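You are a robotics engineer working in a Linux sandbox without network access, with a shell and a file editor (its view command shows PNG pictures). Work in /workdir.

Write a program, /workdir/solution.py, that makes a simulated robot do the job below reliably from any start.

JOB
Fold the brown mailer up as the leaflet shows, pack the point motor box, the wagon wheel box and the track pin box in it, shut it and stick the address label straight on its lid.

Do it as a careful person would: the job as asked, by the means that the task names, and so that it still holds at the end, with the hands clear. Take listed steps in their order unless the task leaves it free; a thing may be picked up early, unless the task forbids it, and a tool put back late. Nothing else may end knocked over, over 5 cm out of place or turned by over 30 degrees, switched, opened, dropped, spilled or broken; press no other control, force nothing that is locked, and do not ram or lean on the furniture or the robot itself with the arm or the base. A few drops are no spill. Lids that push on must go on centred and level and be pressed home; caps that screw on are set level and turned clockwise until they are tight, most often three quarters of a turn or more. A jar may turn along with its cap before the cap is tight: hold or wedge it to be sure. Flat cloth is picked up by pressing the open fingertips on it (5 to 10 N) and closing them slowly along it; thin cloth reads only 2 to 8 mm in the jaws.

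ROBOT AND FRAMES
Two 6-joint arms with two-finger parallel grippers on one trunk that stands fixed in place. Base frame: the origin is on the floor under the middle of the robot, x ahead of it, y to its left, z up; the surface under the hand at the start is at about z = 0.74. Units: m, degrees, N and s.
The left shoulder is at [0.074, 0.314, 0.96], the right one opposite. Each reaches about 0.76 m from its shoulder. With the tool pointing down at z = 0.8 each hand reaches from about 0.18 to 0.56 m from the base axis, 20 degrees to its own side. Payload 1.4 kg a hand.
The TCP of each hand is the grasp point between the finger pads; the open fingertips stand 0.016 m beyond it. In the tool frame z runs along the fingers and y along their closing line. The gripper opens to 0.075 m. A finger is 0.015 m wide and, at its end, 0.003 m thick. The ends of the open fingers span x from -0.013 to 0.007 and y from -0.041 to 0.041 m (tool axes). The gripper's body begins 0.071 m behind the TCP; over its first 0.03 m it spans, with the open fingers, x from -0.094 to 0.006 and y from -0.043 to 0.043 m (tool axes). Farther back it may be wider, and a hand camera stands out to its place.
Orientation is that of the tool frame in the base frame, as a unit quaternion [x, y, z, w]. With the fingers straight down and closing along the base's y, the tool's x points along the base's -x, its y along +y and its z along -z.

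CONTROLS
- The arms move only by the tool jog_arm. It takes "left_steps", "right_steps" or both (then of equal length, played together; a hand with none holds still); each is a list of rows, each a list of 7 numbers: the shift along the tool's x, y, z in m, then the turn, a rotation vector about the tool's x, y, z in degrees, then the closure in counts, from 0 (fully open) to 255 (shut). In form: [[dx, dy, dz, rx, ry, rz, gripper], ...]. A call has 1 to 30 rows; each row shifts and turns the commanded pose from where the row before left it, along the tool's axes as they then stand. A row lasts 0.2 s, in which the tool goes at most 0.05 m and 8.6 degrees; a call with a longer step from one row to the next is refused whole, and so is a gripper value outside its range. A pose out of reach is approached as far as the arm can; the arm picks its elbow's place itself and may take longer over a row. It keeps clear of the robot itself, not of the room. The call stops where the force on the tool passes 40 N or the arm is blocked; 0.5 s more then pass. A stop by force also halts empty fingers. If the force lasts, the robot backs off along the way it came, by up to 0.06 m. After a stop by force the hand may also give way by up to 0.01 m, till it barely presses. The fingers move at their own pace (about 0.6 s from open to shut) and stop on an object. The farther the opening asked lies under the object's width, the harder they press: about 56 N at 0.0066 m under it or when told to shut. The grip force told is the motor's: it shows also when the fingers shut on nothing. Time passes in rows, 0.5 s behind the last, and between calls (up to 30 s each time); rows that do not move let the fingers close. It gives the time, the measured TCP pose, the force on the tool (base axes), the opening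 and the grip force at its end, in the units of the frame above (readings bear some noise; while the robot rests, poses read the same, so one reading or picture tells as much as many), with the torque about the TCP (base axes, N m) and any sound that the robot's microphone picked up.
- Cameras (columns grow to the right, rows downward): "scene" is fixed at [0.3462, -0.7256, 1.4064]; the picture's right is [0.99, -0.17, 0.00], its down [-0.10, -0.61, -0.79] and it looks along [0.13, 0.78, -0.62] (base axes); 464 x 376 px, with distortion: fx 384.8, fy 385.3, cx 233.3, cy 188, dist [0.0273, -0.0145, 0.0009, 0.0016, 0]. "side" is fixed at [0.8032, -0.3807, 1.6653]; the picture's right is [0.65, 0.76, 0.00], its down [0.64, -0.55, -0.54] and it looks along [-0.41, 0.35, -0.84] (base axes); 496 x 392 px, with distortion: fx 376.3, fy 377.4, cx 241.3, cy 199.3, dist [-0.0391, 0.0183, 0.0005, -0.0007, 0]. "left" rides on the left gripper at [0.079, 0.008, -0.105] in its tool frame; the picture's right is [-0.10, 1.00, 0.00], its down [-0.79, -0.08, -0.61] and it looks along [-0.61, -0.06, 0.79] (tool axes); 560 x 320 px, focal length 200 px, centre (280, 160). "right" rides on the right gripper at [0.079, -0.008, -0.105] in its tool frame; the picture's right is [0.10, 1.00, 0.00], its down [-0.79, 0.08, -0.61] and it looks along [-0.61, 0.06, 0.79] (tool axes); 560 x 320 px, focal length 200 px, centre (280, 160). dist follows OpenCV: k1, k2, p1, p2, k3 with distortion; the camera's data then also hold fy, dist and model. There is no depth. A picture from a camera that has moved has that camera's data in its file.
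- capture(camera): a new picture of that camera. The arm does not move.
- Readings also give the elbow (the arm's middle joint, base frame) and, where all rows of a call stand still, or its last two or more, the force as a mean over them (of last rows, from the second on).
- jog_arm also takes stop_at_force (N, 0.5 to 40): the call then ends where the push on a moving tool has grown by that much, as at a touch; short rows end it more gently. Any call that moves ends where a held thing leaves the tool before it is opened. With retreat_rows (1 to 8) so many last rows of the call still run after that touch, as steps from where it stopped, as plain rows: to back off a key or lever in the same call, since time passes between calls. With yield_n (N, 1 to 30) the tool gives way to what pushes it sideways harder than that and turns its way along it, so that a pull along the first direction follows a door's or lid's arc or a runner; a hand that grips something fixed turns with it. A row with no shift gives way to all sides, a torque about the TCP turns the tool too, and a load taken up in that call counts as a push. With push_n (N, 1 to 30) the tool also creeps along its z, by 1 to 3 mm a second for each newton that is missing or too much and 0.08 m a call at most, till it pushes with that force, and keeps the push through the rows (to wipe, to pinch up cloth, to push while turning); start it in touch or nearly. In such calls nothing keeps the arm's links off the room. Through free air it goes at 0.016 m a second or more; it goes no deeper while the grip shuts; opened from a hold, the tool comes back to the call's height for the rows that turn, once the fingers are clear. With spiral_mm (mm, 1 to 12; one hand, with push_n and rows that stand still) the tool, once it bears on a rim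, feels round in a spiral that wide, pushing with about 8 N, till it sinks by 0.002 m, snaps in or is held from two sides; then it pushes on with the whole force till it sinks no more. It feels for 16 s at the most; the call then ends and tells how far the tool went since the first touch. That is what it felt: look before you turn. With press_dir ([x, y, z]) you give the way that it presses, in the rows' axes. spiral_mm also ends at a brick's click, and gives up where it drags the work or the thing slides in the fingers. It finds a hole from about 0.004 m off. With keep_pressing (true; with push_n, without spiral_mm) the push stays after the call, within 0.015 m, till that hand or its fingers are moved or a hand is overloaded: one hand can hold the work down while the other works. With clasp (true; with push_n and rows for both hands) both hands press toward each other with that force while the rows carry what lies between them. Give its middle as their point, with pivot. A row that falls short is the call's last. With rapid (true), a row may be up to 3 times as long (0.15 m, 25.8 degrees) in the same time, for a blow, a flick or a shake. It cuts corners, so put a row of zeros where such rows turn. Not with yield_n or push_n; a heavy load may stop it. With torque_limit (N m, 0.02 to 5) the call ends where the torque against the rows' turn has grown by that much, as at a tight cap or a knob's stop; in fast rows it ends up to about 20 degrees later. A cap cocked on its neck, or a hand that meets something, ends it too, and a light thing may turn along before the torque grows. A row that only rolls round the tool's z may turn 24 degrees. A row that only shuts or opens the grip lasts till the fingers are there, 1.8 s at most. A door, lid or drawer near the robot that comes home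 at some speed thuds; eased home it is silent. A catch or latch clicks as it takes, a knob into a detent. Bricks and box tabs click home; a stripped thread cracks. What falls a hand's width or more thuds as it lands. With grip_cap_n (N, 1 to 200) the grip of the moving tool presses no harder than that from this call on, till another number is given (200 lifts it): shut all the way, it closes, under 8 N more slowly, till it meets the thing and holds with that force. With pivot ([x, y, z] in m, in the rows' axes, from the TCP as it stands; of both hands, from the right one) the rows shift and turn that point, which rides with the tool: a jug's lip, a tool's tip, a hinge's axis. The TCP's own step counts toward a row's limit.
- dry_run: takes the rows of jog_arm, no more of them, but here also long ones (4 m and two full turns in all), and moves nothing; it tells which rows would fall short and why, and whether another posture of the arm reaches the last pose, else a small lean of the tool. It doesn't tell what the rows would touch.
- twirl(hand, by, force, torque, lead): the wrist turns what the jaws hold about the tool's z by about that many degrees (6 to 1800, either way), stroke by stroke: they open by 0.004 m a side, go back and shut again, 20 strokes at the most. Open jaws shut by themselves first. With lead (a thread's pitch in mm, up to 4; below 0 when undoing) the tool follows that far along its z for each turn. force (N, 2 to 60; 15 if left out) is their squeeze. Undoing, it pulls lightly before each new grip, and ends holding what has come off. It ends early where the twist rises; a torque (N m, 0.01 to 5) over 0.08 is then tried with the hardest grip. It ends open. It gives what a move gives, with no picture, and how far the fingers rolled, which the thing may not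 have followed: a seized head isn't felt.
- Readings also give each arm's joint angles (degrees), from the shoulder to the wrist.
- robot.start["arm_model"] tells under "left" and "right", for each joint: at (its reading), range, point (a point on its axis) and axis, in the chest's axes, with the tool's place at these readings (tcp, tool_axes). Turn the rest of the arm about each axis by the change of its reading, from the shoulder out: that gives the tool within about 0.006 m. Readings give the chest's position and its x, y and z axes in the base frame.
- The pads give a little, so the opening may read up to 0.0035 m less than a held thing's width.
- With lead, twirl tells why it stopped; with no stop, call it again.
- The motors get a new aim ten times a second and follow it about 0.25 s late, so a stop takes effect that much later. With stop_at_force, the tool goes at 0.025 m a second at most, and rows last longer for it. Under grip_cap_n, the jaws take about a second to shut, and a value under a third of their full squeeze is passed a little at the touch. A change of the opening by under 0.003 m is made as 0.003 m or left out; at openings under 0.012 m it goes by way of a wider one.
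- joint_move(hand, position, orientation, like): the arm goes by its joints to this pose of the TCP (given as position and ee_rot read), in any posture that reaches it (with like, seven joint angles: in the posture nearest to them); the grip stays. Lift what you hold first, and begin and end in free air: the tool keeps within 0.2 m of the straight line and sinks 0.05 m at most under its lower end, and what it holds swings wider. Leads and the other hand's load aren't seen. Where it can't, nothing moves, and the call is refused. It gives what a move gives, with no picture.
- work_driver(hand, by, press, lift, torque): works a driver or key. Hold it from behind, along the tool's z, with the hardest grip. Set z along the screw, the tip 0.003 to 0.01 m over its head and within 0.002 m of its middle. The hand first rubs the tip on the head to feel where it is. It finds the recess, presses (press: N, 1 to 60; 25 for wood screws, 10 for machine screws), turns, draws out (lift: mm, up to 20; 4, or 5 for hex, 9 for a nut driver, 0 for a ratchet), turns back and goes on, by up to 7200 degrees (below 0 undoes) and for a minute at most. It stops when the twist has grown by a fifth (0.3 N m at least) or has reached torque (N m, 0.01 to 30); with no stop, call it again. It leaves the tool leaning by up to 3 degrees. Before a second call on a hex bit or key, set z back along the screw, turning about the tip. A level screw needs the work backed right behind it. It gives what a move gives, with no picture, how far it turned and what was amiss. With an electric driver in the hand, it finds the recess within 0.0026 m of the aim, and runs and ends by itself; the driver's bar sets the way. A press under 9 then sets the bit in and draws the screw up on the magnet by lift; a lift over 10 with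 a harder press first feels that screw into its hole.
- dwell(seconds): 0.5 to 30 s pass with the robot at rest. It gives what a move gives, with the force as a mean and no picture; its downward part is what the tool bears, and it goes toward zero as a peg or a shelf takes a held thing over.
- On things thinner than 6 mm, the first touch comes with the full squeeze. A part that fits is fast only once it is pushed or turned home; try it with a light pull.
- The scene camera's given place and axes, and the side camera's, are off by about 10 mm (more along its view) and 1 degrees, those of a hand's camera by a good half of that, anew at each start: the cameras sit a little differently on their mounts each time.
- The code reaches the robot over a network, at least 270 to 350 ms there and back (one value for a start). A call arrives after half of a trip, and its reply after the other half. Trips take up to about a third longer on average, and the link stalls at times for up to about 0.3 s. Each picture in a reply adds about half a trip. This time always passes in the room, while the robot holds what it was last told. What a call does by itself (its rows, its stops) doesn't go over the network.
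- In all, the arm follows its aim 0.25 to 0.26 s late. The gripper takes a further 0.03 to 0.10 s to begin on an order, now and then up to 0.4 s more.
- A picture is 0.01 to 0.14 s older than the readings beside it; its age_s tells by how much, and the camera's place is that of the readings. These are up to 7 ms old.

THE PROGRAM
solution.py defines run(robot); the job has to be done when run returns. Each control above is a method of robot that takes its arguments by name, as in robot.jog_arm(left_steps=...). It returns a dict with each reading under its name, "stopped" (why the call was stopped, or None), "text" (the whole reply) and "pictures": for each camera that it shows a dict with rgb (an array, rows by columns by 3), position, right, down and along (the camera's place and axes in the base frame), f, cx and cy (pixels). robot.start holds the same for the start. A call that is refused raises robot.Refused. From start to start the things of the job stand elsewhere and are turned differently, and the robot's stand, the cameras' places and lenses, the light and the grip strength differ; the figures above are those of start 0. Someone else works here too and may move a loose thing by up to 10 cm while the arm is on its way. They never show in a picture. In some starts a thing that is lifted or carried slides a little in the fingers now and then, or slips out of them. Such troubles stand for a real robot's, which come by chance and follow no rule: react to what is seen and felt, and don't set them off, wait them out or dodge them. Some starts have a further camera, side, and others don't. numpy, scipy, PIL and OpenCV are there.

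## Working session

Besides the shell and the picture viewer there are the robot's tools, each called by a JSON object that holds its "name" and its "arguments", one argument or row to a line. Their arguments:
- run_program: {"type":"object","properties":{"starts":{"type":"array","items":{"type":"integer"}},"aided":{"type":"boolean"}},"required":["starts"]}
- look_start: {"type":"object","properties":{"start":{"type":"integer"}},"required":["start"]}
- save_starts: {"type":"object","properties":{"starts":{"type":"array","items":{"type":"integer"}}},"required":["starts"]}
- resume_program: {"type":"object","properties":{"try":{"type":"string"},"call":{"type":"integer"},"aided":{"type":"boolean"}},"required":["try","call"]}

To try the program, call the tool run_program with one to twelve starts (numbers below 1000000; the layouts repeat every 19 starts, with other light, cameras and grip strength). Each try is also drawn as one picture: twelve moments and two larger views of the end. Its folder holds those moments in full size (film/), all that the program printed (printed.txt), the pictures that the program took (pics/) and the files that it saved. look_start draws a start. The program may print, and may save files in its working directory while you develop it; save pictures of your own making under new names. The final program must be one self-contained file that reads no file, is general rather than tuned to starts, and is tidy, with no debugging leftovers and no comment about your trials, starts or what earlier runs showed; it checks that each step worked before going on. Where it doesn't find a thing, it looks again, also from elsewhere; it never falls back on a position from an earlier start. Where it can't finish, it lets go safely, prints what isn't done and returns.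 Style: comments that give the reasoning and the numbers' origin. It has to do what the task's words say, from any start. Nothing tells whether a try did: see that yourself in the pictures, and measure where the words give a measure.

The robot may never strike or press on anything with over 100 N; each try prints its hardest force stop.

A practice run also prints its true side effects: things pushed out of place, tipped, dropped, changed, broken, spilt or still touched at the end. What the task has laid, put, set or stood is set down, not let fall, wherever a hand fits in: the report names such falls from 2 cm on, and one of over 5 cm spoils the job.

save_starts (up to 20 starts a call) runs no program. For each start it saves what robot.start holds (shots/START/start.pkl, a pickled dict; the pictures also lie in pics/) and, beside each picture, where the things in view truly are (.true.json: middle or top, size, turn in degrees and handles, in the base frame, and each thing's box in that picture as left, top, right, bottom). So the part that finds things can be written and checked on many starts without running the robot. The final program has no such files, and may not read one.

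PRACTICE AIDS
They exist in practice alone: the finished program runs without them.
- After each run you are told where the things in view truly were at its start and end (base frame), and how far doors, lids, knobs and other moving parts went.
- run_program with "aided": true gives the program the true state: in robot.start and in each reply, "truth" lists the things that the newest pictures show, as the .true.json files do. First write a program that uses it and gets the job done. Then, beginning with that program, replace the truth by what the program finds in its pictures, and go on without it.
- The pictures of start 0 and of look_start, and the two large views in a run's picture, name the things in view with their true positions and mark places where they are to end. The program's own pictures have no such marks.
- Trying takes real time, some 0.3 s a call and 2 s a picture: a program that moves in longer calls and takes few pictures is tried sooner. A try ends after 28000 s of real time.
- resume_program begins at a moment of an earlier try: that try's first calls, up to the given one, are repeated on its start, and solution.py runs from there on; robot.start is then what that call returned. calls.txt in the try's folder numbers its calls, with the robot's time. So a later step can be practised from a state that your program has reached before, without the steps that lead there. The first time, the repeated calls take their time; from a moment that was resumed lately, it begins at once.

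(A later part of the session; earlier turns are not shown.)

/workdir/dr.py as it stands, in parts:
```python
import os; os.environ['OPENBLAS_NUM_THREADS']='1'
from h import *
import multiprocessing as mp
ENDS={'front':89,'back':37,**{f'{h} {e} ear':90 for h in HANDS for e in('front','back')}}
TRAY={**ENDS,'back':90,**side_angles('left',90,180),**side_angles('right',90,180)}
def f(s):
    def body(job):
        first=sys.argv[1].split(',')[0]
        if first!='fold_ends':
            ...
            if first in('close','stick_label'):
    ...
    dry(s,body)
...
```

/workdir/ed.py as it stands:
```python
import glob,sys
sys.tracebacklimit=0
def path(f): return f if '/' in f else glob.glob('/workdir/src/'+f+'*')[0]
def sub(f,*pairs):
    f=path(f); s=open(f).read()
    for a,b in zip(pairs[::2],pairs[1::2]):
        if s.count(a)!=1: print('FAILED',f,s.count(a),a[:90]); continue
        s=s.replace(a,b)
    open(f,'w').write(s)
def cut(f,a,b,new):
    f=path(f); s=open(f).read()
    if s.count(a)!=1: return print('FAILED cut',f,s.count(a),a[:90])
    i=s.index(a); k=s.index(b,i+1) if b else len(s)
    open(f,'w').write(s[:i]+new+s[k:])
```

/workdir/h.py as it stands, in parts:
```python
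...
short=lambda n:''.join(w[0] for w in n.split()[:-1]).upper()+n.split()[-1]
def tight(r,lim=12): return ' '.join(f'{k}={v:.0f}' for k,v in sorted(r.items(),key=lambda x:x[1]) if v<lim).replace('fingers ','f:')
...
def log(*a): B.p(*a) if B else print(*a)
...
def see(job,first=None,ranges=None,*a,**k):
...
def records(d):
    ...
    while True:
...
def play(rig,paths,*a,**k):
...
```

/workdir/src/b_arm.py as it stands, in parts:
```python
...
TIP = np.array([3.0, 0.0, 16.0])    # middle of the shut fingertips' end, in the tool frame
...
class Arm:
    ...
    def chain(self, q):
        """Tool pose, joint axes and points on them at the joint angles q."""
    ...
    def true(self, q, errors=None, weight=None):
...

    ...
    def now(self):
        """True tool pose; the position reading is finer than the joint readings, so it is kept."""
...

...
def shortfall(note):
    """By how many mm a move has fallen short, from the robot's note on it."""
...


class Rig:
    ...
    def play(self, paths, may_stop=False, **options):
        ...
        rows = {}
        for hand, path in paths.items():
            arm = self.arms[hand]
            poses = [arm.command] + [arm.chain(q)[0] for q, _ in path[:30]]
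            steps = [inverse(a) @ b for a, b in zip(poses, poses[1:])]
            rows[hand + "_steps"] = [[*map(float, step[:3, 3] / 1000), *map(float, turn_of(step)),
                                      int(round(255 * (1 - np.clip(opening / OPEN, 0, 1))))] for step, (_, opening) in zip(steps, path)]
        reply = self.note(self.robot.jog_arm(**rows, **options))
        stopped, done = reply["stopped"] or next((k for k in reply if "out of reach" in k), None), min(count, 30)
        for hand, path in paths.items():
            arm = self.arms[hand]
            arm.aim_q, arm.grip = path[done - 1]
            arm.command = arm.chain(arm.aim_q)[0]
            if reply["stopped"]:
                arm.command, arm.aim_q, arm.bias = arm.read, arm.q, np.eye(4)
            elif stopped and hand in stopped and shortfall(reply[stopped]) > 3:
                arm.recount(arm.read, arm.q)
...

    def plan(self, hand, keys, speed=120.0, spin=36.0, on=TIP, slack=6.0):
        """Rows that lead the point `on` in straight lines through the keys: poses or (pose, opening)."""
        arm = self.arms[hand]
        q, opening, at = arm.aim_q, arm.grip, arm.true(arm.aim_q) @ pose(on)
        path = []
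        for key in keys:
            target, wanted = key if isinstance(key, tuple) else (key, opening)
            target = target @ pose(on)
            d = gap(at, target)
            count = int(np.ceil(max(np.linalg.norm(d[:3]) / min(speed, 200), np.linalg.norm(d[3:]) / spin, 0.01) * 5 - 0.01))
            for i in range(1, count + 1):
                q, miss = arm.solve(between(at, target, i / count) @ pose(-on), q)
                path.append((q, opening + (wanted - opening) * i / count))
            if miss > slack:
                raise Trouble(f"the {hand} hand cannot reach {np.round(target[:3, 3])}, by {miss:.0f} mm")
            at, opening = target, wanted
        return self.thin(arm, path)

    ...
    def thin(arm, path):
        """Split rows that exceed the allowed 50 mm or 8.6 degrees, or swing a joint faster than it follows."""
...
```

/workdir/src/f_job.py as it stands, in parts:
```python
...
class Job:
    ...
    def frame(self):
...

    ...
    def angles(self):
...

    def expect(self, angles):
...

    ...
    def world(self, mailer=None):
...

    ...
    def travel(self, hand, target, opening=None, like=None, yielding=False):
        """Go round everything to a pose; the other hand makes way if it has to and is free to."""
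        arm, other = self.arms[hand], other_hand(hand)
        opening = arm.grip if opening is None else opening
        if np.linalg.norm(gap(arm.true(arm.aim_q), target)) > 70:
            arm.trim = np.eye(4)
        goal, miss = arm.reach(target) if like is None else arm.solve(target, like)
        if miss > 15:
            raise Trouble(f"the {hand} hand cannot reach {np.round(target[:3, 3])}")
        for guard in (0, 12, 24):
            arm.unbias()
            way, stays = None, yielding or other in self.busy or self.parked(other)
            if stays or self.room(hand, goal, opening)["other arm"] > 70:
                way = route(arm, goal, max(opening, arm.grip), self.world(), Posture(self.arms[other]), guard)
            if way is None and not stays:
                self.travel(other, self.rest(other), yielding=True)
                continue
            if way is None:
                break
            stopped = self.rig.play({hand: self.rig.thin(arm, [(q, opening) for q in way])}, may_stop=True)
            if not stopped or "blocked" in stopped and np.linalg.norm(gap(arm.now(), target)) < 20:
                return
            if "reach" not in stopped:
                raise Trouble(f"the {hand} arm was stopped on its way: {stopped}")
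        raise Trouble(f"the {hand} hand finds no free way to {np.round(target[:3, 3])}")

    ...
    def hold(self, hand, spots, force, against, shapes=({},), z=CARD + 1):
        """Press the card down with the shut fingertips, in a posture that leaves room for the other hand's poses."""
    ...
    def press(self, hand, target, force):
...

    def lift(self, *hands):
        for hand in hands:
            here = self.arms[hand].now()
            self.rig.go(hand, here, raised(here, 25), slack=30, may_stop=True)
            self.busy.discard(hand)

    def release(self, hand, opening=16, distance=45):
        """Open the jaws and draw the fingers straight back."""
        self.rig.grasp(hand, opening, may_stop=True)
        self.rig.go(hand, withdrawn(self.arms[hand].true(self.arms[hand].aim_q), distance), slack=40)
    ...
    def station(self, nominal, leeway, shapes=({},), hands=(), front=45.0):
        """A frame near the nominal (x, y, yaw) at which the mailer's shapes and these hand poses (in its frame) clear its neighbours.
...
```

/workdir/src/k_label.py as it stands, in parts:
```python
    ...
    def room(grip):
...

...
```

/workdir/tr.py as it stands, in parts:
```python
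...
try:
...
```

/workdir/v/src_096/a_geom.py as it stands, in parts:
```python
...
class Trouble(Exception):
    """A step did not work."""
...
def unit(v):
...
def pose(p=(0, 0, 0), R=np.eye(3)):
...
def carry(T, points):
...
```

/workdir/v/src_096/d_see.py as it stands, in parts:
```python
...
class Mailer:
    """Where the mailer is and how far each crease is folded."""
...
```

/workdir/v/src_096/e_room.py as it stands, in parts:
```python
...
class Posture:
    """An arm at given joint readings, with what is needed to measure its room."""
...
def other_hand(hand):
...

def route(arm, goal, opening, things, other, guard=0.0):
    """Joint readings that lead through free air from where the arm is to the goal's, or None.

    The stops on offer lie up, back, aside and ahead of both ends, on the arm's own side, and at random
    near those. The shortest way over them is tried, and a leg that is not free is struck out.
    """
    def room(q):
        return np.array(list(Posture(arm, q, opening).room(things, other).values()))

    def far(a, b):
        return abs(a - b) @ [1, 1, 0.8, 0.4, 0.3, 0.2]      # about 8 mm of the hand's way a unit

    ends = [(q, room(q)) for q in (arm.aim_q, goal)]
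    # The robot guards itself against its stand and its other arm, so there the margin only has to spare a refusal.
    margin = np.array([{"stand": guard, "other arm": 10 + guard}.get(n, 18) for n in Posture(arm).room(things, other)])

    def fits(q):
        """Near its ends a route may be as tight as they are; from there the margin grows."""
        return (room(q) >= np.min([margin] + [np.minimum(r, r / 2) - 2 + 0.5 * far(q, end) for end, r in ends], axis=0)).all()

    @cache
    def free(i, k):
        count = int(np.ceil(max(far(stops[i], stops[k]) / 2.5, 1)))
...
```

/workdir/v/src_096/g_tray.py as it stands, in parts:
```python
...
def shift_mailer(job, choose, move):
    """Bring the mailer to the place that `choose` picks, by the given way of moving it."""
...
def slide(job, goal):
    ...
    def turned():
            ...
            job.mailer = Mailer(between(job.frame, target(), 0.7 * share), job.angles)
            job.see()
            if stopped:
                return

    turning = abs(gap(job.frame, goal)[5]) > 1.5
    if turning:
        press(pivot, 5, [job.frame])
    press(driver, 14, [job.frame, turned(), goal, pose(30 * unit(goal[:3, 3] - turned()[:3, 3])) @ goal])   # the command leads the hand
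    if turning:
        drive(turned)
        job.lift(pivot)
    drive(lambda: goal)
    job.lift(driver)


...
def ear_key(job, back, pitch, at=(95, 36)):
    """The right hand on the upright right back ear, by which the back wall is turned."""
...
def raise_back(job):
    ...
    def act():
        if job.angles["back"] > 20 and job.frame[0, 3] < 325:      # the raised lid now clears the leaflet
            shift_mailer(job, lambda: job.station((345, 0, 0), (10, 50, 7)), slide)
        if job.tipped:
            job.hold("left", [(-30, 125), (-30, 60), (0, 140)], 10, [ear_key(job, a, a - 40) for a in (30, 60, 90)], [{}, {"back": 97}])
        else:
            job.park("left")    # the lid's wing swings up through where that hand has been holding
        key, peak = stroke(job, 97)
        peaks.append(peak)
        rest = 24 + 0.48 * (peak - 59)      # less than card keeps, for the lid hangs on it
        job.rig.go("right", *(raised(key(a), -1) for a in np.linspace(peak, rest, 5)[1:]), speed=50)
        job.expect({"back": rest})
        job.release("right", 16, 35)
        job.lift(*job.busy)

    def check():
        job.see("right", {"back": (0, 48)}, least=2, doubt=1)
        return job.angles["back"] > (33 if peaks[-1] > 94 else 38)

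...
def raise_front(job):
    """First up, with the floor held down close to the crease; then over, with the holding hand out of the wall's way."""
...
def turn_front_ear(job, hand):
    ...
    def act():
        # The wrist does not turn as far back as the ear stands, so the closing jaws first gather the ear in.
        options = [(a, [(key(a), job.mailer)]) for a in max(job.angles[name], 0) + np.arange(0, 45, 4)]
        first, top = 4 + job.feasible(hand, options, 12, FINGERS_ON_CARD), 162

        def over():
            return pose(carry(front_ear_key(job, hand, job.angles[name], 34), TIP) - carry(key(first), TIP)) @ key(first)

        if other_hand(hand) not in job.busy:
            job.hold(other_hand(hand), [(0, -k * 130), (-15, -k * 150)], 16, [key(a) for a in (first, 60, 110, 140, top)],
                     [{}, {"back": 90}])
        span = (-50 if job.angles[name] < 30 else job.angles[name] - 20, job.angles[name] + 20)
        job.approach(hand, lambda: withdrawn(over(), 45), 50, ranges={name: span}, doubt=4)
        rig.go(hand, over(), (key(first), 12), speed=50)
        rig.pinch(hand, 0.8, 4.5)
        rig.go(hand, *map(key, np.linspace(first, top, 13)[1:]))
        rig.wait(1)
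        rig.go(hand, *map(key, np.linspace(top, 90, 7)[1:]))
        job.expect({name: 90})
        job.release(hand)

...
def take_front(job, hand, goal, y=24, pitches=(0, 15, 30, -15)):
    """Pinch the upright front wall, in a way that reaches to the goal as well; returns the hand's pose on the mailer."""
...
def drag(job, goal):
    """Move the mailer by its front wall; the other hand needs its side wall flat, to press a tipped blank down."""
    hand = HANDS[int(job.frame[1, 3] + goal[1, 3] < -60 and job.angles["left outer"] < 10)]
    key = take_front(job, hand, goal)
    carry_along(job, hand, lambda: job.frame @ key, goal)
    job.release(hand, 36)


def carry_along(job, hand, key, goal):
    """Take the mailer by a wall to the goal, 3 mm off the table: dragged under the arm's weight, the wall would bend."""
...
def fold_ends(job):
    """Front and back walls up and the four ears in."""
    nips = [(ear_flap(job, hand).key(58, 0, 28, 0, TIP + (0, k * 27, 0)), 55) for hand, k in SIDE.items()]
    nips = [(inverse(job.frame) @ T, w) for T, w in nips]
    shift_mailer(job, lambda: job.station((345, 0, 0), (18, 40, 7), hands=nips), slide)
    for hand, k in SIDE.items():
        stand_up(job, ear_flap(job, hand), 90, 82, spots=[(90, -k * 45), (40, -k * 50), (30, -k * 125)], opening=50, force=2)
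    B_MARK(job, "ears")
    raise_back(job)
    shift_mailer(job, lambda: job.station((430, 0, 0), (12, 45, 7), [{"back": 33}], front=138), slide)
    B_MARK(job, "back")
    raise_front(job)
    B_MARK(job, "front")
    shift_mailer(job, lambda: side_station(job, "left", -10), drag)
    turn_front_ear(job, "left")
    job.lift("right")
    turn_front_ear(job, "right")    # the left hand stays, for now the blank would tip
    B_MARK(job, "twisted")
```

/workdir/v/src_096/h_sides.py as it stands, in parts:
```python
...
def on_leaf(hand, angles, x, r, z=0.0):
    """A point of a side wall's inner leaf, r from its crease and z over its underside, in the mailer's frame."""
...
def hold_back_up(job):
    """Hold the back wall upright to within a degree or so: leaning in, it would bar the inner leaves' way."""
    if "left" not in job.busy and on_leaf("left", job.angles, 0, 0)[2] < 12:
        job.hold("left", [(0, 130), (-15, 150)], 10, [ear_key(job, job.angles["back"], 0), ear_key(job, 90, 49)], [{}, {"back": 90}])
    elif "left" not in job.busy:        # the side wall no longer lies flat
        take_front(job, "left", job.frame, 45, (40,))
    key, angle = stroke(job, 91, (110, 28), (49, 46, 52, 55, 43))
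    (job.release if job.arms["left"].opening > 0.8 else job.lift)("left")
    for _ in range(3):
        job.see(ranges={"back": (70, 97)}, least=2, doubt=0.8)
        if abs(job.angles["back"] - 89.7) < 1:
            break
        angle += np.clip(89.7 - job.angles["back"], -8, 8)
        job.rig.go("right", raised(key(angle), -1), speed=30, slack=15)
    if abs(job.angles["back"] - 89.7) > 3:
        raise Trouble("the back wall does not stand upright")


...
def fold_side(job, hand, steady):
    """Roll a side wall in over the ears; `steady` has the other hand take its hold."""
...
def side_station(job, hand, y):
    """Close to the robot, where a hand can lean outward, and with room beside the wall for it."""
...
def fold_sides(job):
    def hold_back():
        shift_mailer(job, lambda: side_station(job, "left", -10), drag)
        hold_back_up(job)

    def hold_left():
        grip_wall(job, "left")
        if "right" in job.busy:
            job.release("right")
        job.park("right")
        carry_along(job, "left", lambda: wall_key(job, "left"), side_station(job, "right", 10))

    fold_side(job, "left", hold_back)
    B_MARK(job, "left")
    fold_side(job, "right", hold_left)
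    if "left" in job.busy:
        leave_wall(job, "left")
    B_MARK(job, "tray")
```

```bash
cd /workdir; cat > t75.py <<'E'
from h import *
import re
for d in sorted(glob.glob('runs/09[58]_start*')+glob.glob('runs/1[0-9][0-9]_start*')):
    L=open(d+'/log.txt').read(); C={m[1]:int(m[2]) for m in re.finditer(r'CHECK (\w+) (\d+)',L)}
    if 'twisted' not in C: continue
    o=[];last=None
    for r in records(d):
        if r[0]=='view' and C['ears']<r[1]<C['twisted']+8 and 'back wall' in r[3] and r[3]['back wall']['n']==r[1]:
            a=r[3]['back wall']['now']
            if a>10 and (last is None or abs(a-last)>0.7): o.append(f"{a:.0f}@{r[1]}"+('' if r[1]<=C['back'] else "'")); last=a
        if r[1]>C['twisted']+8: break
    print(d[5:],C['back'],' '.join(o))
E
python3 t75.py
```

```text
095_start57 279 25@189 39@205 34@282' 33@397'
095_start58 331 22@227 24@241 35@257 39@274 35@308 34@349'
095_start59 313 25@233 38@246 40@263 38@277 37@279 36@366'
095_start60 319 20@221 35@237 38@253 36@295
095_start61 308 25@207 36@225 39@242 36@282 28@338' 29@362' 32@397' 33@425'
095_start64 259 24@186 34@202 39@215 36@227 35@233
095_start65 332 23@248 35@265 39@282 37@295 36@299
095_start67 298 24@209 37@226 40@242 37@301'
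095_start72 286 25@206 39@223 34@289'
095_start73 332 24@208 21@255 37@268 39@285 38@297 37@301 36@504'
095_start74 342 24@216 37@233 40@249 36@292
098_start77 304 24@189 36@205 39@220 36@259
098_start80 301 25@225 39@241 35@279 31@332'
098_start84 354 23@242 36@259 39@276 36@357'
098_start85 430 17@291 34@316 39@332 34@387
098_start87 290 28@192 38@207 35@293'
098_start88 293 25@191 38@206 39@220 36@296' 30@319' 31@381'
098_start89 303 27@224 39@241 34@278 34@441'
098_start90 260 25@172 23@204 38@218 35@229 34@233
098_start91 264 24@176 37@191 40@207 36@267'
098_start92 350 26@202 23@258 38@272 39@286 38@297 37@301 36@368'
098_start94 272 26@193 39@210 38@232 34@246
```

```bash
cd /workdir; cat > t76.py <<'E'
from h import *
import time
d='runs/098_start80'; f=open(d+'/trace.pkl','rb'); n0,job,T0=pickle.load(open(d+'/ck_back.pkl','rb'))
rs={}
try:
    while 1: r=pickle.load(f); rs[r[0]]=r
except EOFError: pass
job.mailer=Mailer(rs[325][4],{**job.angles,'front':10})
for x in HANDS: job.arms[x].aim_q=rs[325][3][x]['q']; job.arms[x].trim=np.eye(4); job.arms[x].grip=0
arm=job.arms['left']; goal=rs[335][3]['left']['q']; print(arm.aim_q,goal)
for w in (30,74):
    print(w,tight(job.room('left',goal,w),30)); t=time.time()
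    way=route(arm,goal,w,job.world(),Posture(job.arms['right'])); print(way and [carry(arm.true(q),TIP).round() for q in way],time.time()-t)
E
python3 t76.py; grep -c "no free way" runs/09[58]*/log.txt | grep -v ":0"; grep -h "no free way" runs/09[6]*/printed.txt
```

```text
[-18.3  -3.2 109.2  69.5  72.9 -79.3] [ 58.1  27.3 123.8   6.7 102.4 -31.6]
30 f:front=5 f:table=11 other arm=17 stand=21
[array([314., 160., 783.]), array([288.,  59., 783.]), array([314.,  33., 757.])] 0.3612782955169678
74 f:table=3 other arm=17 f:front=21 stand=21 f:floor=27
[array([314., 160., 783.]), array([288.,  59., 783.]), array([314.,  33., 757.])] 0.3901667594909668
runs/095_start61/log.txt:1
runs/095_start65/log.txt:1
runs/098_start80/log.txt:3
moving the mailer: the left hand finds no free way to [273.  14. 850.]
```

```bash
cd /workdir; ./mk 097_85:fake "rig=job.rig; arm=job.arms['left']
job.travel('left',tool((330,200,790)),0); rig.settle('left')
r=rig.robot.jog_arm(left_steps=[[0.02,0,0,0,0,0,255]]*5+[[0,0.02,0,0,0,0,255]]*2+[[-0.02,0,0,0,0,0,255]]*5); rig.note(r); log(carry(arm.now(),TIP),[(k,r[k]) for k in r if 'reach' in k],r['stopped'])
r=rig.robot.jog_arm(left_steps=[[-0.02,0,0,0,0,0,255]]); rig.note(r); log(carry(arm.now(),TIP),[(k,r[k]) for k in r if 'reach' in k],r['stopped'])"
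```

```text
097_85 ['CHECK fake 35 49s cpu7']
```

{"name": "resume_program", "arguments": {
  "try": "097_start85",
  "call": 35,
  "aided": true
}}

```text
start 85: the program ran to its end; ended at 69 s after 6 calls; force stops 0; side effects: none; picture: runs/105_start85/film.png
truly, at the start (base frame, m): brown mailer middle [0.331, -0.071, 0.741], turned -98.0 degrees; point motor box middle [0.609, 0.331, 0.754], turned -46.0 degrees; brown mailer inside top [0.335, -0.072, 0.743], turned -98.0 degrees; wagon wheel box middle [0.55, 0.273, 0.754], turned -46.0 degrees; track pin box middle [0.492, 0.216, 0.754], turned -46.0 degrees; address label middle [0.417, -0.453, 0.815], turned -86.0 degrees; brown mailer front wall middle [0.239, -0.059, 0.741], turned to 0.0 degrees (shut 90.0, open 0.0); brown mailer right front ear middle [0.225, -0.174, 0.741], turned to -0.0 degrees (shut 90.0, open 0.0); brown mailer left front ear middle [0.256, 0.055, 0.741], turned to -0.0 degrees (shut 90.0, open 0.0); brown mailer right outer wall middle [0.314, -0.2, 0.741], turned to -0.0 degrees (shut 90.0, open 0.0); brown mailer left outer wall middle [0.348, 0.057, 0.741], turned to -0.0 degrees (shut 90.0, open 0.0); brown mailer back wall middle [0.424, -0.084, 0.741], turned to -0.0 degrees (shut 90.0, open 0.0); brown mailer right wall top middle [0.309, -0.24, 0.741], turned to 0.0 degrees (shut 90.0, open 0.0); brown mailer left wall top middle [0.354, 0.097, 0.741], turned to 0.0 degrees (shut 90.0, open 0.0); brown mailer right back ear middle [0.407, -0.198, 0.741], turned to 0.0 degrees (shut 90.0, open 0.0); brown mailer left back ear middle [0.437, 0.031, 0.741], turned to 0.0 degrees (shut 90.0, open 0.0)
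truly, at the end (base frame, m): brown mailer middle [0.331, -0.071, 0.741], turned -98.0 degrees; point motor box middle [0.609, 0.331, 0.754], turned -46.0 degrees; brown mailer inside top [0.335, -0.072, 0.743], turned -98.0 degrees; wagon wheel box middle [0.55, 0.273, 0.754], turned -46.0 degrees; track pin box middle [0.492, 0.216, 0.754], turned -46.0 degrees; address label middle [0.417, -0.453, 0.815], turned -86.0 degrees; brown mailer left inner wall middle [0.359, 0.136, 0.741], turned to 0.0 degrees (shut 90.0, open 0.0); brown mailer left wall top middle [0.354, 0.097, 0.741], turned to 0.0 degrees (shut 90.0, open 0.0); brown mailer left outer wall middle [0.348, 0.057, 0.741], turned to -0.0 degrees (shut 90.0, open 0.0); order board middle [0.552, 0.275, 0.743], turned -46.0 degrees; brown mailer left front ear middle [0.256, 0.055, 0.741], turned to -0.0 degrees (shut 90.0, open 0.0); brown mailer left back ear middle [0.437, 0.031, 0.741], turned to 0.0 degrees (shut 90.0, open 0.0); brown mailer left lid wing middle [0.528, 0.012, 0.741], turned to 0.0 degrees (shut 90.0, open 0.0); brown mailer front wall middle [0.239, -0.059, 0.741], turned to 0.0 degrees (shut 90.0, open 0.0); brown mailer back wall middle [0.424, -0.084, 0.741], turned to -0.0 degrees (shut 90.0, open 0.0); label feeder middle [0.46, -0.45, 0.777], turned -86.0 degrees
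truly, parts that move: brown mailer front wall turns from 90 (shut) to 0 (open) degrees: 0 at the start, 0 to 0 on the way, 0 at the end; brown mailer right front ear turns from 90 (shut) to 0 (open) degrees: -0 at the start, -0 to -0 on the way, -0 at the end; brown mailer left front ear turns from 90 (shut) to 0 (open) degrees: -0 at the start, -0 to -0 on the way, -0 at the end; brown mailer right outer wall turns from 90 (shut) to 0 (open) degrees: -0 at the start, -0 to -0 on the way, -0 at the end; brown mailer left outer wall turns from 90 (shut) to 0 (open) degrees: -0 at the start, -0 to -0 on the way, -0 at the end; brown mailer back wall turns from 90 (shut) to 0 (open) degrees: -0 at the start, -0 to -0 on the way, -0 at the end; brown mailer right wall top turns from 90 (shut) to 0 (open) degrees: 0 at the start, 0 to 0 on the way, 0 at the end; brown mailer left wall top turns from 90 (shut) to 0 (open) degrees: 0 at the start, 0 to 0 on the way, 0 at the end
```

```bash
cd /workdir; cat runs/105_start85/log.txt | cut -c1-400
```

```text
[329.9 238.4 788.5] [] None
[349.1 240.  790. ] [] None
```

```bash
cd /workdir; ./mk 097_85:fake "rig=job.rig; arm=job.arms['left']
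job.travel('left',tool((330,260,757)),0); rig.settle('left')
r=rig.robot.jog_arm(left_steps=[[0.02,0,0,0,0,0,255]]*5+[[0,0.02,0,0,0,0,255]]*2+[[-0.02,0,0,0,0,0,255]]*5); rig.note(r); log(carry(arm.now(),TIP),[(k,r[k]) for k in r if 'reach' in k],r['stopped'])
r=rig.robot.jog_arm(left_steps=[[-0.02,0,0,0,0,0,255]]); rig.note(r); log(carry(arm.now(),TIP),[(k,r[k]) for k in r if 'reach' in k],r['stopped'])"
```

```text
097_85 ['CHECK fake 35 49s cpu7']
```

{"name": "resume_program", "arguments": {
  "try": "097_start85",
  "call": 35,
  "aided": false
}}

```text
start 85: the program ran to its end; ended at 69 s after 6 calls; force stops 0; side effects: none; picture: runs/106_start85/film.png
truly, at the start (base frame, m): brown mailer middle [0.331, -0.071, 0.741], turned -98.0 degrees; point motor box middle [0.609, 0.331, 0.754], turned -46.0 degrees; brown mailer inside top [0.335, -0.072, 0.743], turned -98.0 degrees; wagon wheel box middle [0.55, 0.273, 0.754], turned -46.0 degrees; track pin box middle [0.492, 0.216, 0.754], turned -46.0 degrees; address label middle [0.417, -0.453, 0.815], turned -86.0 degrees; brown mailer front wall middle [0.239, -0.059, 0.741], turned to 0.0 degrees (shut 90.0, open 0.0); brown mailer right front ear middle [0.225, -0.174, 0.741], turned to -0.0 degrees (shut 90.0, open 0.0); brown mailer left front ear middle [0.256, 0.055, 0.741], turned to -0.0 degrees (shut 90.0, open 0.0); brown mailer right outer wall middle [0.314, -0.2, 0.741], turned to -0.0 degrees (shut 90.0, open 0.0); brown mailer left outer wall middle [0.348, 0.057, 0.741], turned to -0.0 degrees (shut 90.0, open 0.0); brown mailer back wall middle [0.424, -0.084, 0.741], turned to -0.0 degrees (shut 90.0, open 0.0); brown mailer right wall top middle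 [0.309, -0.24, 0.741], turned to 0.0 degrees (shut 90.0, open 0.0); brown mailer left wall top middle [0.354, 0.097, 0.741], turned to 0.0 degrees (shut 90.0, open 0.0); brown mailer right back ear middle [0.407, -0.198, 0.741], turned to 0.0 degrees (shut 90.0, open 0.0); brown mailer left back ear middle [0.437, 0.031, 0.741], turned to 0.0 degrees (shut 90.0, open 0.0)
truly, at the end (base frame, m): brown mailer middle [0.331, -0.071, 0.741], turned -98.0 degrees; point motor box middle [0.609, 0.331, 0.754], turned -46.0 degrees; brown mailer inside top [0.335, -0.072, 0.743], turned -98.0 degrees; wagon wheel box middle [0.55, 0.273, 0.754], turned -46.0 degrees; track pin box middle [0.492, 0.216, 0.754], turned -46.0 degrees; address label middle [0.417, -0.453, 0.815], turned -86.0 degrees; brown mailer left inner wall middle [0.359, 0.136, 0.741], turned to 0.0 degrees (shut 90.0, open 0.0); order board middle [0.552, 0.275, 0.743], turned -46.0 degrees; brown mailer left wall top middle [0.354, 0.097, 0.741], turned to 0.0 degrees (shut 90.0, open 0.0); brown mailer left outer wall middle [0.348, 0.057, 0.741], turned to -0.0 degrees (shut 90.0, open 0.0); brown mailer left front ear middle [0.256, 0.055, 0.741], turned to -0.0 degrees (shut 90.0, open 0.0); brown mailer left back ear middle [0.437, 0.031, 0.741], turned to 0.0 degrees (shut 90.0, open 0.0); brown mailer left lid wing middle [0.528, 0.012, 0.741], turned to 0.0 degrees (shut 90.0, open 0.0); label feeder middle [0.46, -0.45, 0.777], turned -86.0 degrees; brown mailer right inner wall middle [0.304, -0.279, 0.741], turned to 0.0 degrees (shut 90.0, open 0.0); brown mailer front wall middle [0.239, -0.059, 0.741], turned to 0.0 degrees (shut 90.0, open 0.0)
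truly, parts that move: brown mailer front wall turns from 90 (shut) to 0 (open) degrees: 0 at the start, 0 to 0 on the way, 0 at the end; brown mailer right front ear turns from 90 (shut) to 0 (open) degrees: -0 at the start, -0 to -0 on the way, -0 at the end; brown mailer left front ear turns from 90 (shut) to 0 (open) degrees: -0 at the start, -0 to -0 on the way, -0 at the end; brown mailer right outer wall turns from 90 (shut) to 0 (open) degrees: -0 at the start, -0 to -0 on the way, -0 at the end; brown mailer left outer wall turns from 90 (shut) to 0 (open) degrees: -0 at the start, -0 to -0 on the way, -0 at the end; brown mailer back wall turns from 90 (shut) to 0 (open) degrees: -0 at the start, -0 to -0 on the way, -0 at the end; brown mailer right wall top turns from 90 (shut) to 0 (open) degrees: 0 at the start, 0 to 0 on the way, 0 at the end; brown mailer left wall top turns from 90 (shut) to 0 (open) degrees: 0 at the start, 0 to 0 on the way, 0 at the end
```

```bash
cd /workdir; cat runs/106_start85/log.txt | cut -c1-400
```

```text
[329.8 298.2 757.4] [] None
[349.3 299.2 759.1] [] None
```

```bash
cd /workdir; ./mk 097_85:fake "rig=job.rig; arm=job.arms['left']
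job.travel('left',tool((360,230,757),(14,0)),0); rig.settle('left')
def rows(*ds): return [[*map(float,arm.read[:3,:3].T@np.array(d)/1000),0,0,0,255] for d in ds]
r=rig.robot.jog_arm(left_steps=rows(*[(-20,0,0)]*5+[(0,20,0)]*2+[(20,0,0)]*5)); rig.note(r); log(carry(arm.now(),TIP),[(k,r[k]) for k in r if 'reach' in k],r['stopped'])
r=rig.robot.jog_arm(left_steps=rows((20,0,0))); rig.note(r); log(carry(arm.now(),TIP),[(k,r[k]) for k in r if 'reach' in k],r['stopped'])"
```

```text
097_85 ['CHECK fake 35 49s cpu7']
```

{"name": "resume_program", "arguments": {
  "try": "097_start85",
  "call": 35,
  "aided": false
}}

```text
start 85: the program ran to its end; ended at 68 s after 6 calls; force stops 0; side effects: none; picture: runs/107_start85/film.png
truly, at the start (base frame, m): brown mailer middle [0.331, -0.071, 0.741], turned -98.0 degrees; point motor box middle [0.609, 0.331, 0.754], turned -46.0 degrees; brown mailer inside top [0.335, -0.072, 0.743], turned -98.0 degrees; wagon wheel box middle [0.55, 0.273, 0.754], turned -46.0 degrees; track pin box middle [0.492, 0.216, 0.754], turned -46.0 degrees; address label middle [0.417, -0.453, 0.815], turned -86.0 degrees; brown mailer front wall middle [0.239, -0.059, 0.741], turned to 0.0 degrees (shut 90.0, open 0.0); brown mailer right front ear middle [0.225, -0.174, 0.741], turned to -0.0 degrees (shut 90.0, open 0.0); brown mailer left front ear middle [0.256, 0.055, 0.741], turned to -0.0 degrees (shut 90.0, open 0.0); brown mailer right outer wall middle [0.314, -0.2, 0.741], turned to -0.0 degrees (shut 90.0, open 0.0); brown mailer left outer wall middle [0.348, 0.057, 0.741], turned to -0.0 degrees (shut 90.0, open 0.0); brown mailer back wall middle [0.424, -0.084, 0.741], turned to -0.0 degrees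 (shut 90.0, open 0.0); brown mailer right wall top middle [0.309, -0.24, 0.741], turned to 0.0 degrees (shut 90.0, open 0.0); brown mailer left wall top middle [0.354, 0.097, 0.741], turned to 0.0 degrees (shut 90.0, open 0.0); brown mailer right back ear middle [0.407, -0.198, 0.741], turned to 0.0 degrees (shut 90.0, open 0.0); brown mailer left back ear middle [0.437, 0.031, 0.741], turned to 0.0 degrees (shut 90.0, open 0.0)
truly, at the end (base frame, m): brown mailer middle [0.331, -0.071, 0.741], turned -98.0 degrees; point motor box middle [0.609, 0.331, 0.754], turned -46.0 degrees; brown mailer inside top [0.335, -0.072, 0.743], turned -98.0 degrees; wagon wheel box middle [0.55, 0.273, 0.754], turned -46.0 degrees; track pin box middle [0.492, 0.216, 0.754], turned -46.0 degrees; address label middle [0.417, -0.453, 0.815], turned -86.0 degrees; brown mailer left inner wall middle [0.359, 0.136, 0.741], turned to 0.0 degrees (shut 90.0, open 0.0); brown mailer left wall top middle [0.354, 0.097, 0.741], turned to 0.0 degrees (shut 90.0, open 0.0); brown mailer left outer wall middle [0.348, 0.057, 0.741], turned to -0.0 degrees (shut 90.0, open 0.0); brown mailer left front ear middle [0.256, 0.055, 0.741], turned to -0.0 degrees (shut 90.0, open 0.0); brown mailer left back ear middle [0.437, 0.031, 0.741], turned to 0.0 degrees (shut 90.0, open 0.0); order board middle [0.552, 0.275, 0.743], turned -46.0 degrees; brown mailer front wall middle [0.239, -0.059, 0.741], turned to 0.0 degrees (shut 90.0, open 0.0); brown mailer left lid wing middle [0.528, 0.012, 0.741], turned to 0.0 degrees (shut 90.0, open 0.0); brown mailer back wall middle [0.424, -0.084, 0.741], turned to -0.0 degrees (shut 90.0, open 0.0); label feeder middle [0.46, -0.45, 0.777], turned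 -86.0 degrees
truly, parts that move: brown mailer front wall turns from 90 (shut) to 0 (open) degrees: 0 at the start, 0 to 0 on the way, 0 at the end; brown mailer right front ear turns from 90 (shut) to 0 (open) degrees: -0 at the start, -0 to -0 on the way, -0 at the end; brown mailer left front ear turns from 90 (shut) to 0 (open) degrees: -0 at the start, -0 to -0 on the way, -0 at the end; brown mailer right outer wall turns from 90 (shut) to 0 (open) degrees: -0 at the start, -0 to -0 on the way, -0 at the end; brown mailer left outer wall turns from 90 (shut) to 0 (open) degrees: -0 at the start, -0 to -0 on the way, -0 at the end; brown mailer back wall turns from 90 (shut) to 0 (open) degrees: -0 at the start, -0 to -0 on the way, -0 at the end; brown mailer right wall top turns from 90 (shut) to 0 (open) degrees: 0 at the start, 0 to 0 on the way, 0 at the end; brown mailer left wall top turns from 90 (shut) to 0 (open) degrees: 0 at the start, 0 to 0 on the way, 0 at the end
```

```bash
cd /workdir; cat runs/107_start85/log.txt | cut -c1-400
```

```text
   NOTE 40 left hand out of reach, approa row 5 (row 5: the arm would meet the robot's body; short by 0.021 m and 0.0 degr
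[283.1 229.3 758.3] [('left hand out of reach, approached as far as the arm can', "row 5 (row 5: the arm would meet the robot's body; short by 0.021 m and 0.0 degrees)")] None
[304.2 230.2 759.5] [] None
```

```bash
cd /workdir; cp -r src v/src_098; cat > e1.py <<'E'
from ed import *
cut('b_arm','''        stopped, done = reply["stopped"] or next''','    def plan(self','''        short = None if reply["stopped"] else next((f"{k}: {reply[k]}" for k in reply if "out of reach" in k), None)
        stopped = reply["stopped"] or short
        row = re.search(r"row (\\d+)", stopped or "")    # the call ends with a row that is stopped or falls short
        done = min(int(row[1]) if row else 30, count)
        for hand, path in paths.items():
            arm = self.arms[hand]
            before = path[done - 2][0] if done > 1 else arm.aim_q
            arm.aim_q, arm.grip = path[done - 1]
            if short and short.startswith(hand):
                step = np.linalg.norm(gap(arm.chain(before)[0], arm.chain(arm.aim_q)[0])[:3])
                arm.aim_q = arm.aim_q + (before - arm.aim_q) * min(shortfall(short) / max(step, 0.1), 1)
            arm.command = arm.chain(arm.aim_q)[0]
            if reply["stopped"]:
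                arm.command, arm.aim_q, arm.bias = arm.read, arm.q, np.eye(4)
        if short and ("at its end" in short or shortfall(short) < 9):
            stopped = None      # the plans stay within the joints' ranges, so this is a matter of some mm
        if stopped and "left the tool" in stopped and not holding:
            done, stopped = done - 1, None      # a false alarm: card that has brushed both pads counts as held
        if stopped and not may_stop:
            raise Trouble(f"the move was stopped: {stopped}")
        if stopped or done == count:
            return stopped
        rest = {hand: self.thin(self.arms[hand], path[done:done + 1]) + path[done + 1:] for hand, path in paths.items()}
        return self.play(rest, may_stop, **options)

''')
sub('b_arm','''    return 1000 * max(map(float, re.findall(r"short by ([\\d.]+) m", str(note))), default=1)''','''    return 1000 * max(map(float, re.findall(r"short by ([\\d.]+) m", note)), default=1)''')
sub('f_job','''            self.busy.discard(hand)

    def release''','''            self.busy.discard(hand)
            if self.arms[hand].now()[2, 3] < here[2, 3] + 5:
                raise Trouble(f"the {hand} hand cannot rise")

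    def release''',
'''                way = route(arm, goal, max(opening, arm.grip), self.world(), Posture(self.arms[other]), guard)
''','''                ways = (route(arm, goal, opening, self.world(), Posture(self.arms[other]), guard, keep) for keep in (18, 9)[:1 + stays])
                way = next(filter(None, ways), None)
''')
sub('e_room','def route(arm, goal, opening, things, other, guard=0.0):','def route(arm, goal, opening, things, other, guard, keep):',
'''    """Joint readings that lead through free air from where the arm is to the goal's, or None.
''','''    """Joint readings that lead from where the arm is to the goal's and `keep` so far from all things, or None.
''',
'''        return np.array(list(Posture(arm, q, opening).room(things, other).values()))
''','''        wide = max(opening, arm.grip) if far(q, arm.aim_q) < 25 else opening     # the jaws take some rows to close
        return np.array(list(Posture(arm, q, wide).room(things, other).values()))
''',
'''"other arm": 10 + guard}.get(n, 18)''','''"other arm": keep / 2 + guard}.get(n, keep)''')
sub('g_tray','''    press(driver, 14, [job.frame, turned(), goal, pose(30 * unit(goal[:3, 3] - turned()[:3, 3])) @ goal])   # the command leads the hand
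''','''    # The command leads the hand; toward the robot's stand the fingertip's creep on the card counts as well.
    way = unit(carry(goal, spots[driver]) - carry(job.frame, spots[driver]))
    press(driver, 14, [job.frame, turned(), goal, pose(30 * way + (min(50 * way[0], 0), 0, 0)) @ goal])
''',
'''                     [{}, {"back": 90}])
        span''','''                     [{}, {"back": 90}])
        job.lift(*job.busy & {hand})    # not before, for with an ear in the blank would tip
        span''',
'''    job.lift(*job.busy)
    job.see()
    if job.tipped:
        job.hold(other_hand(hand), [(20, -k * 140)], 10, [job.frame @ key])
''','''    if not job.busy:
        job.see()
    if job.tipped or job.busy == {hand}:
        job.hold(other_hand(hand), [(20, -k * 140)], 10, [job.frame @ key])
    job.lift(*job.busy & {hand})
''',
'''    """Move the mailer by its front wall; the other hand needs its side wall flat, to press a tipped blank down."""
    hand = HANDS[int(job.frame[1, 3] + goal[1, 3] < -60 and job.angles["left outer"] < 10)]
''','''    """Move the mailer by its front wall."""
    hand = HANDS[int(job.frame[1, 3] + goal[1, 3] < -60)]
''',
'''    B_MARK(job, "back")
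    raise_front(job)
    B_MARK(job, "front")
    shift_mailer(job, lambda: side_station(job, "left", -10), drag)
    turn_front_ear(job, "left")
    job.lift("right")
    turn_front_ear(job, "right")    # the left hand stays, for now the blank would tip
''','''    B_MARK(job, "back")
    raise_front(job)
    B_MARK(job, "front")
    shift_mailer(job, lambda: side_station(job, "left", -10), drag)
    for hand in HANDS:
        turn_front_ear(job, hand)
''',
'''    shift_mailer(job, lambda: job.station((430, 0, 0), (12, 45, 7), [{"back": 33}], front=138), slide)
''','''    shift_mailer(job, lambda: job.station((430, 0, 0), (12, 45, 7), [{"back": 33}], front=138), slide)
    job.expect({"back": job.angles["back"] - 4})    # the jolts of sliding let the lid sink
''')
sub('h_sides','''    if "left" not in job.busy and on_leaf("left", job.angles, 0, 0)[2] < 12:
        job.hold("left", [(0, 130), (-15, 150)], 10, [ear_key(job, job.angles["back"], 0), ear_key(job, 90, 49)], [{}, {"back": 90}])
    elif "left" not in job.busy:        # the side wall no longer lies flat
        take_front(job, "left", job.frame, 45, (40,))
''','''    goal = side_station(job, "left", -10)
    astray, flat = goal is not job.frame, on_leaf("left", job.angles, 0, 0)[2] < 12
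    # With its ears in, the blank tips back unless the left hand holds it: by the flat side wall, or by the front wall.
    if astray or not flat:
        grip = take_front(job, "left", goal, 45, (40,))
        if astray:
            carry_along(job, "left", lambda: job.frame @ grip, goal)
    elif "left" not in job.busy:
        job.hold("left", [(0, 130), (-15, 150)], 10, [ear_key(job, job.angles["back"], 0), ear_key(job, 90, 49)], [{}, {"back": 90}])
''',
'''    def hold_back():
        shift_mailer(job, lambda: side_station(job, "left", -10), drag)
        hold_back_up(job)

''','','fold_side(job, "left", hold_back)','fold_side(job, "left", lambda: hold_back_up(job))')
E
python3 e1.py; grep -n "route(" src/*.py h.py dr.py | cut -c1-140; ./lg 098_85 wings shut 30; python3 tr.py 098_85 895 906 w | cut -c1-150; ./lg 098_91 twisted left 30
```

```text
src/e_room.py:61:def route(arm, goal, opening, things, other, guard, keep):
src/f_job.py:126:                ways = (route(arm, goal, opening, self.world(), Posture(self.arms[other]), guard, keep) for keep in (18, 9)
CHECK wings 890 1869s cpu81 [470 -9] -1
[896] approach 4v 0.52/248 e[3 -2 -0]
 STOP 902 stopped in row 2 (right hand): the force on the tool passed its limit at 40 N (the readings are from after the
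 !! creasing the tuck flap: the left arm was stopped on its way: stopped in row 2 (right hand): the force on the tool passed its limit at 40
 bias 9 right [16 2 36 5 -8 0] [3 1 0]
[909] check 4v 0.81/892 moved[-33.5 7.6 -11 ] e[1 -2 -0] lid=40/39 tuck=-5/-1
[911] approach 1v 0.70/94 e[1 -3 -0]
[920] approach 1v 0.72/152 e[-0 -1 0] lid=42/39 tuck=-2/-1
[931] check 2v 0.82/375 moved[8 1.5 2.6] e[2 -2 -0] lid=42/41 tuck=39/38
CHECK tuck 931 1958s cpu92 [445 1] -9
[947] look 3v 0.71/205 e[2 -3 0] lid=52/52 tuck=86/86
 felt 0 52.3 84.8
 steer 0 54.9 [10.3 -4.7 0.8] [-23.2 19.6]
[952] look 4v 0.71/312 moved[3.6 1.3 -1.3] e[1 -2 1] lid=53/51 tuck=114/114
 felt 0 53.0 113.0
 steer 0 47.8 [10.3 -7.7 5.3] [5.5 1.8]
[957] look 4v 0.75/307 e[1 -2 0] lid=43/42 tuck=130/124
 felt 0 42.6 123.1
 steer 0 49.9 [2.8 -4.5 0.4] [18.6 16.7]
[962] look 4v 0.71/290 e[0 -3 0] lid=57/56 tuck=125/129
 felt 0 56.8 125.5
 steer 0 45.2 [-1.8 -4.3 -2 ] [20.5 -6.5]
[967] look 4v 0.67/279 moved[-3.1 -0 0.4] e[1 -2 1] lid=59/58 tuck=121/130
 felt 0 59.6 125.4
 steer 0 41.9 [-2.1 -4.3 -2.4] [20.9 -10.9]
[972] look 4v 0.74/315 e[1 -3 1] lid=63/62 tuck=128/131
 felt 0 63.2 126.7
[979] approach 1v 0.87/194 moved[-3.4 4.1 0.7] e[2 -3 1] tuck=90/98
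 bear 0 10 [-0.6 1.1 4.3] 826.2
 bear 0 10 [-0.3 1.2 8.5] 825.7
897 approach:174 crease_tuck:77 r[524 -41 850] F[-1 0 0] w0 g39 lead[2 1 4 0 -1 0]  
898 settle:384 approach:175 r[525 -41 852] F[2 1 0] w0 g40 lead[2 2 5 1 -1 0]  
899 settle:384 approach:175 r[538 -34 868] F[-2 -1 4] w0 g40 lead[-10 -4 -8 -1 3 0]  
900 settle:384 approach:175 r[513 -47 842] F[1 1 -1] w0 g40 lead[3 2 3 1 -1 0]  
901 crease_tuck:78 insist:286 r[527 -35 852] F[1 -3 15] w0 g40 lead[-27 -9 -17 -3 7 -1]  
902 travel:132 approach:167 l[325 369 950] F[0 1 0] w40 g0 lead[0 0 0 0 0 0]  stopped in row 2 (right hand): the force on the to
903 let_go:260 insist:281 r[548 -28 897] F[0 0 -1] w14 g0 lead[-26 -7 -33 -4 8 0]  
904 let_go:267 insist:281 r[559 -28 972] F[3 1 0] w14 g0 lead[0 0 0 0 0 0]  
905 travel:132 park:161 r[199 -540 949] F[1 -1 0] w14 g0 lead[0 0 1 -1 1 0]  
CHECK twisted 429 908s cpu48 [366 -9] -1
[432] approach 2v 0.82/335 e[1 1 -1] back=36/36
[443] hold_back_up 2v 0.79/389 moved[-3.3 -1.2 -0.9] e[2 0 -1] back=90/89
 !! rolling the left side wall in: the left hand has shut to 0 mm, not on what it should hold
[460] check LOST {'back': 49}
 !! rolling the left side wall in: the mailer is not to be seen in the shape expected
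[467] check 4v 0.83/1165 moved[-27.4 7.9 -2.2] e[3 2 -0] back=42 Louter=1/0 Ltop=-0/0
[468] take_front 1v 0.88/370 e[1 1 -0] 
[480] check 1v 0.88/345 e[2 2 -0] 
[488] approach 1v 0.73/128 e[2 -1 -0] back=41/41
[501] hold_back_up 2v 0.77/387 e[2 0 -1] back=89/90
[518] lift_side 4v 0.70/651 moved[-0.9 -4.6 3 ] e[-1 2 -0] TILT3 Louter=33 Ltop=7/10 Linner=6/11
[521] approach 2v 0.66/349 e[-0 1 -0] TILT3 Linner=6/11
 NOTE 530 heard click, click
[535] check 2v 0.74/287 moved[0.6 0.1 -3.8] e[-1 0 -0] Louter=90/90
CHECK left 535 1208s cpu67 [365 -19] -1
```

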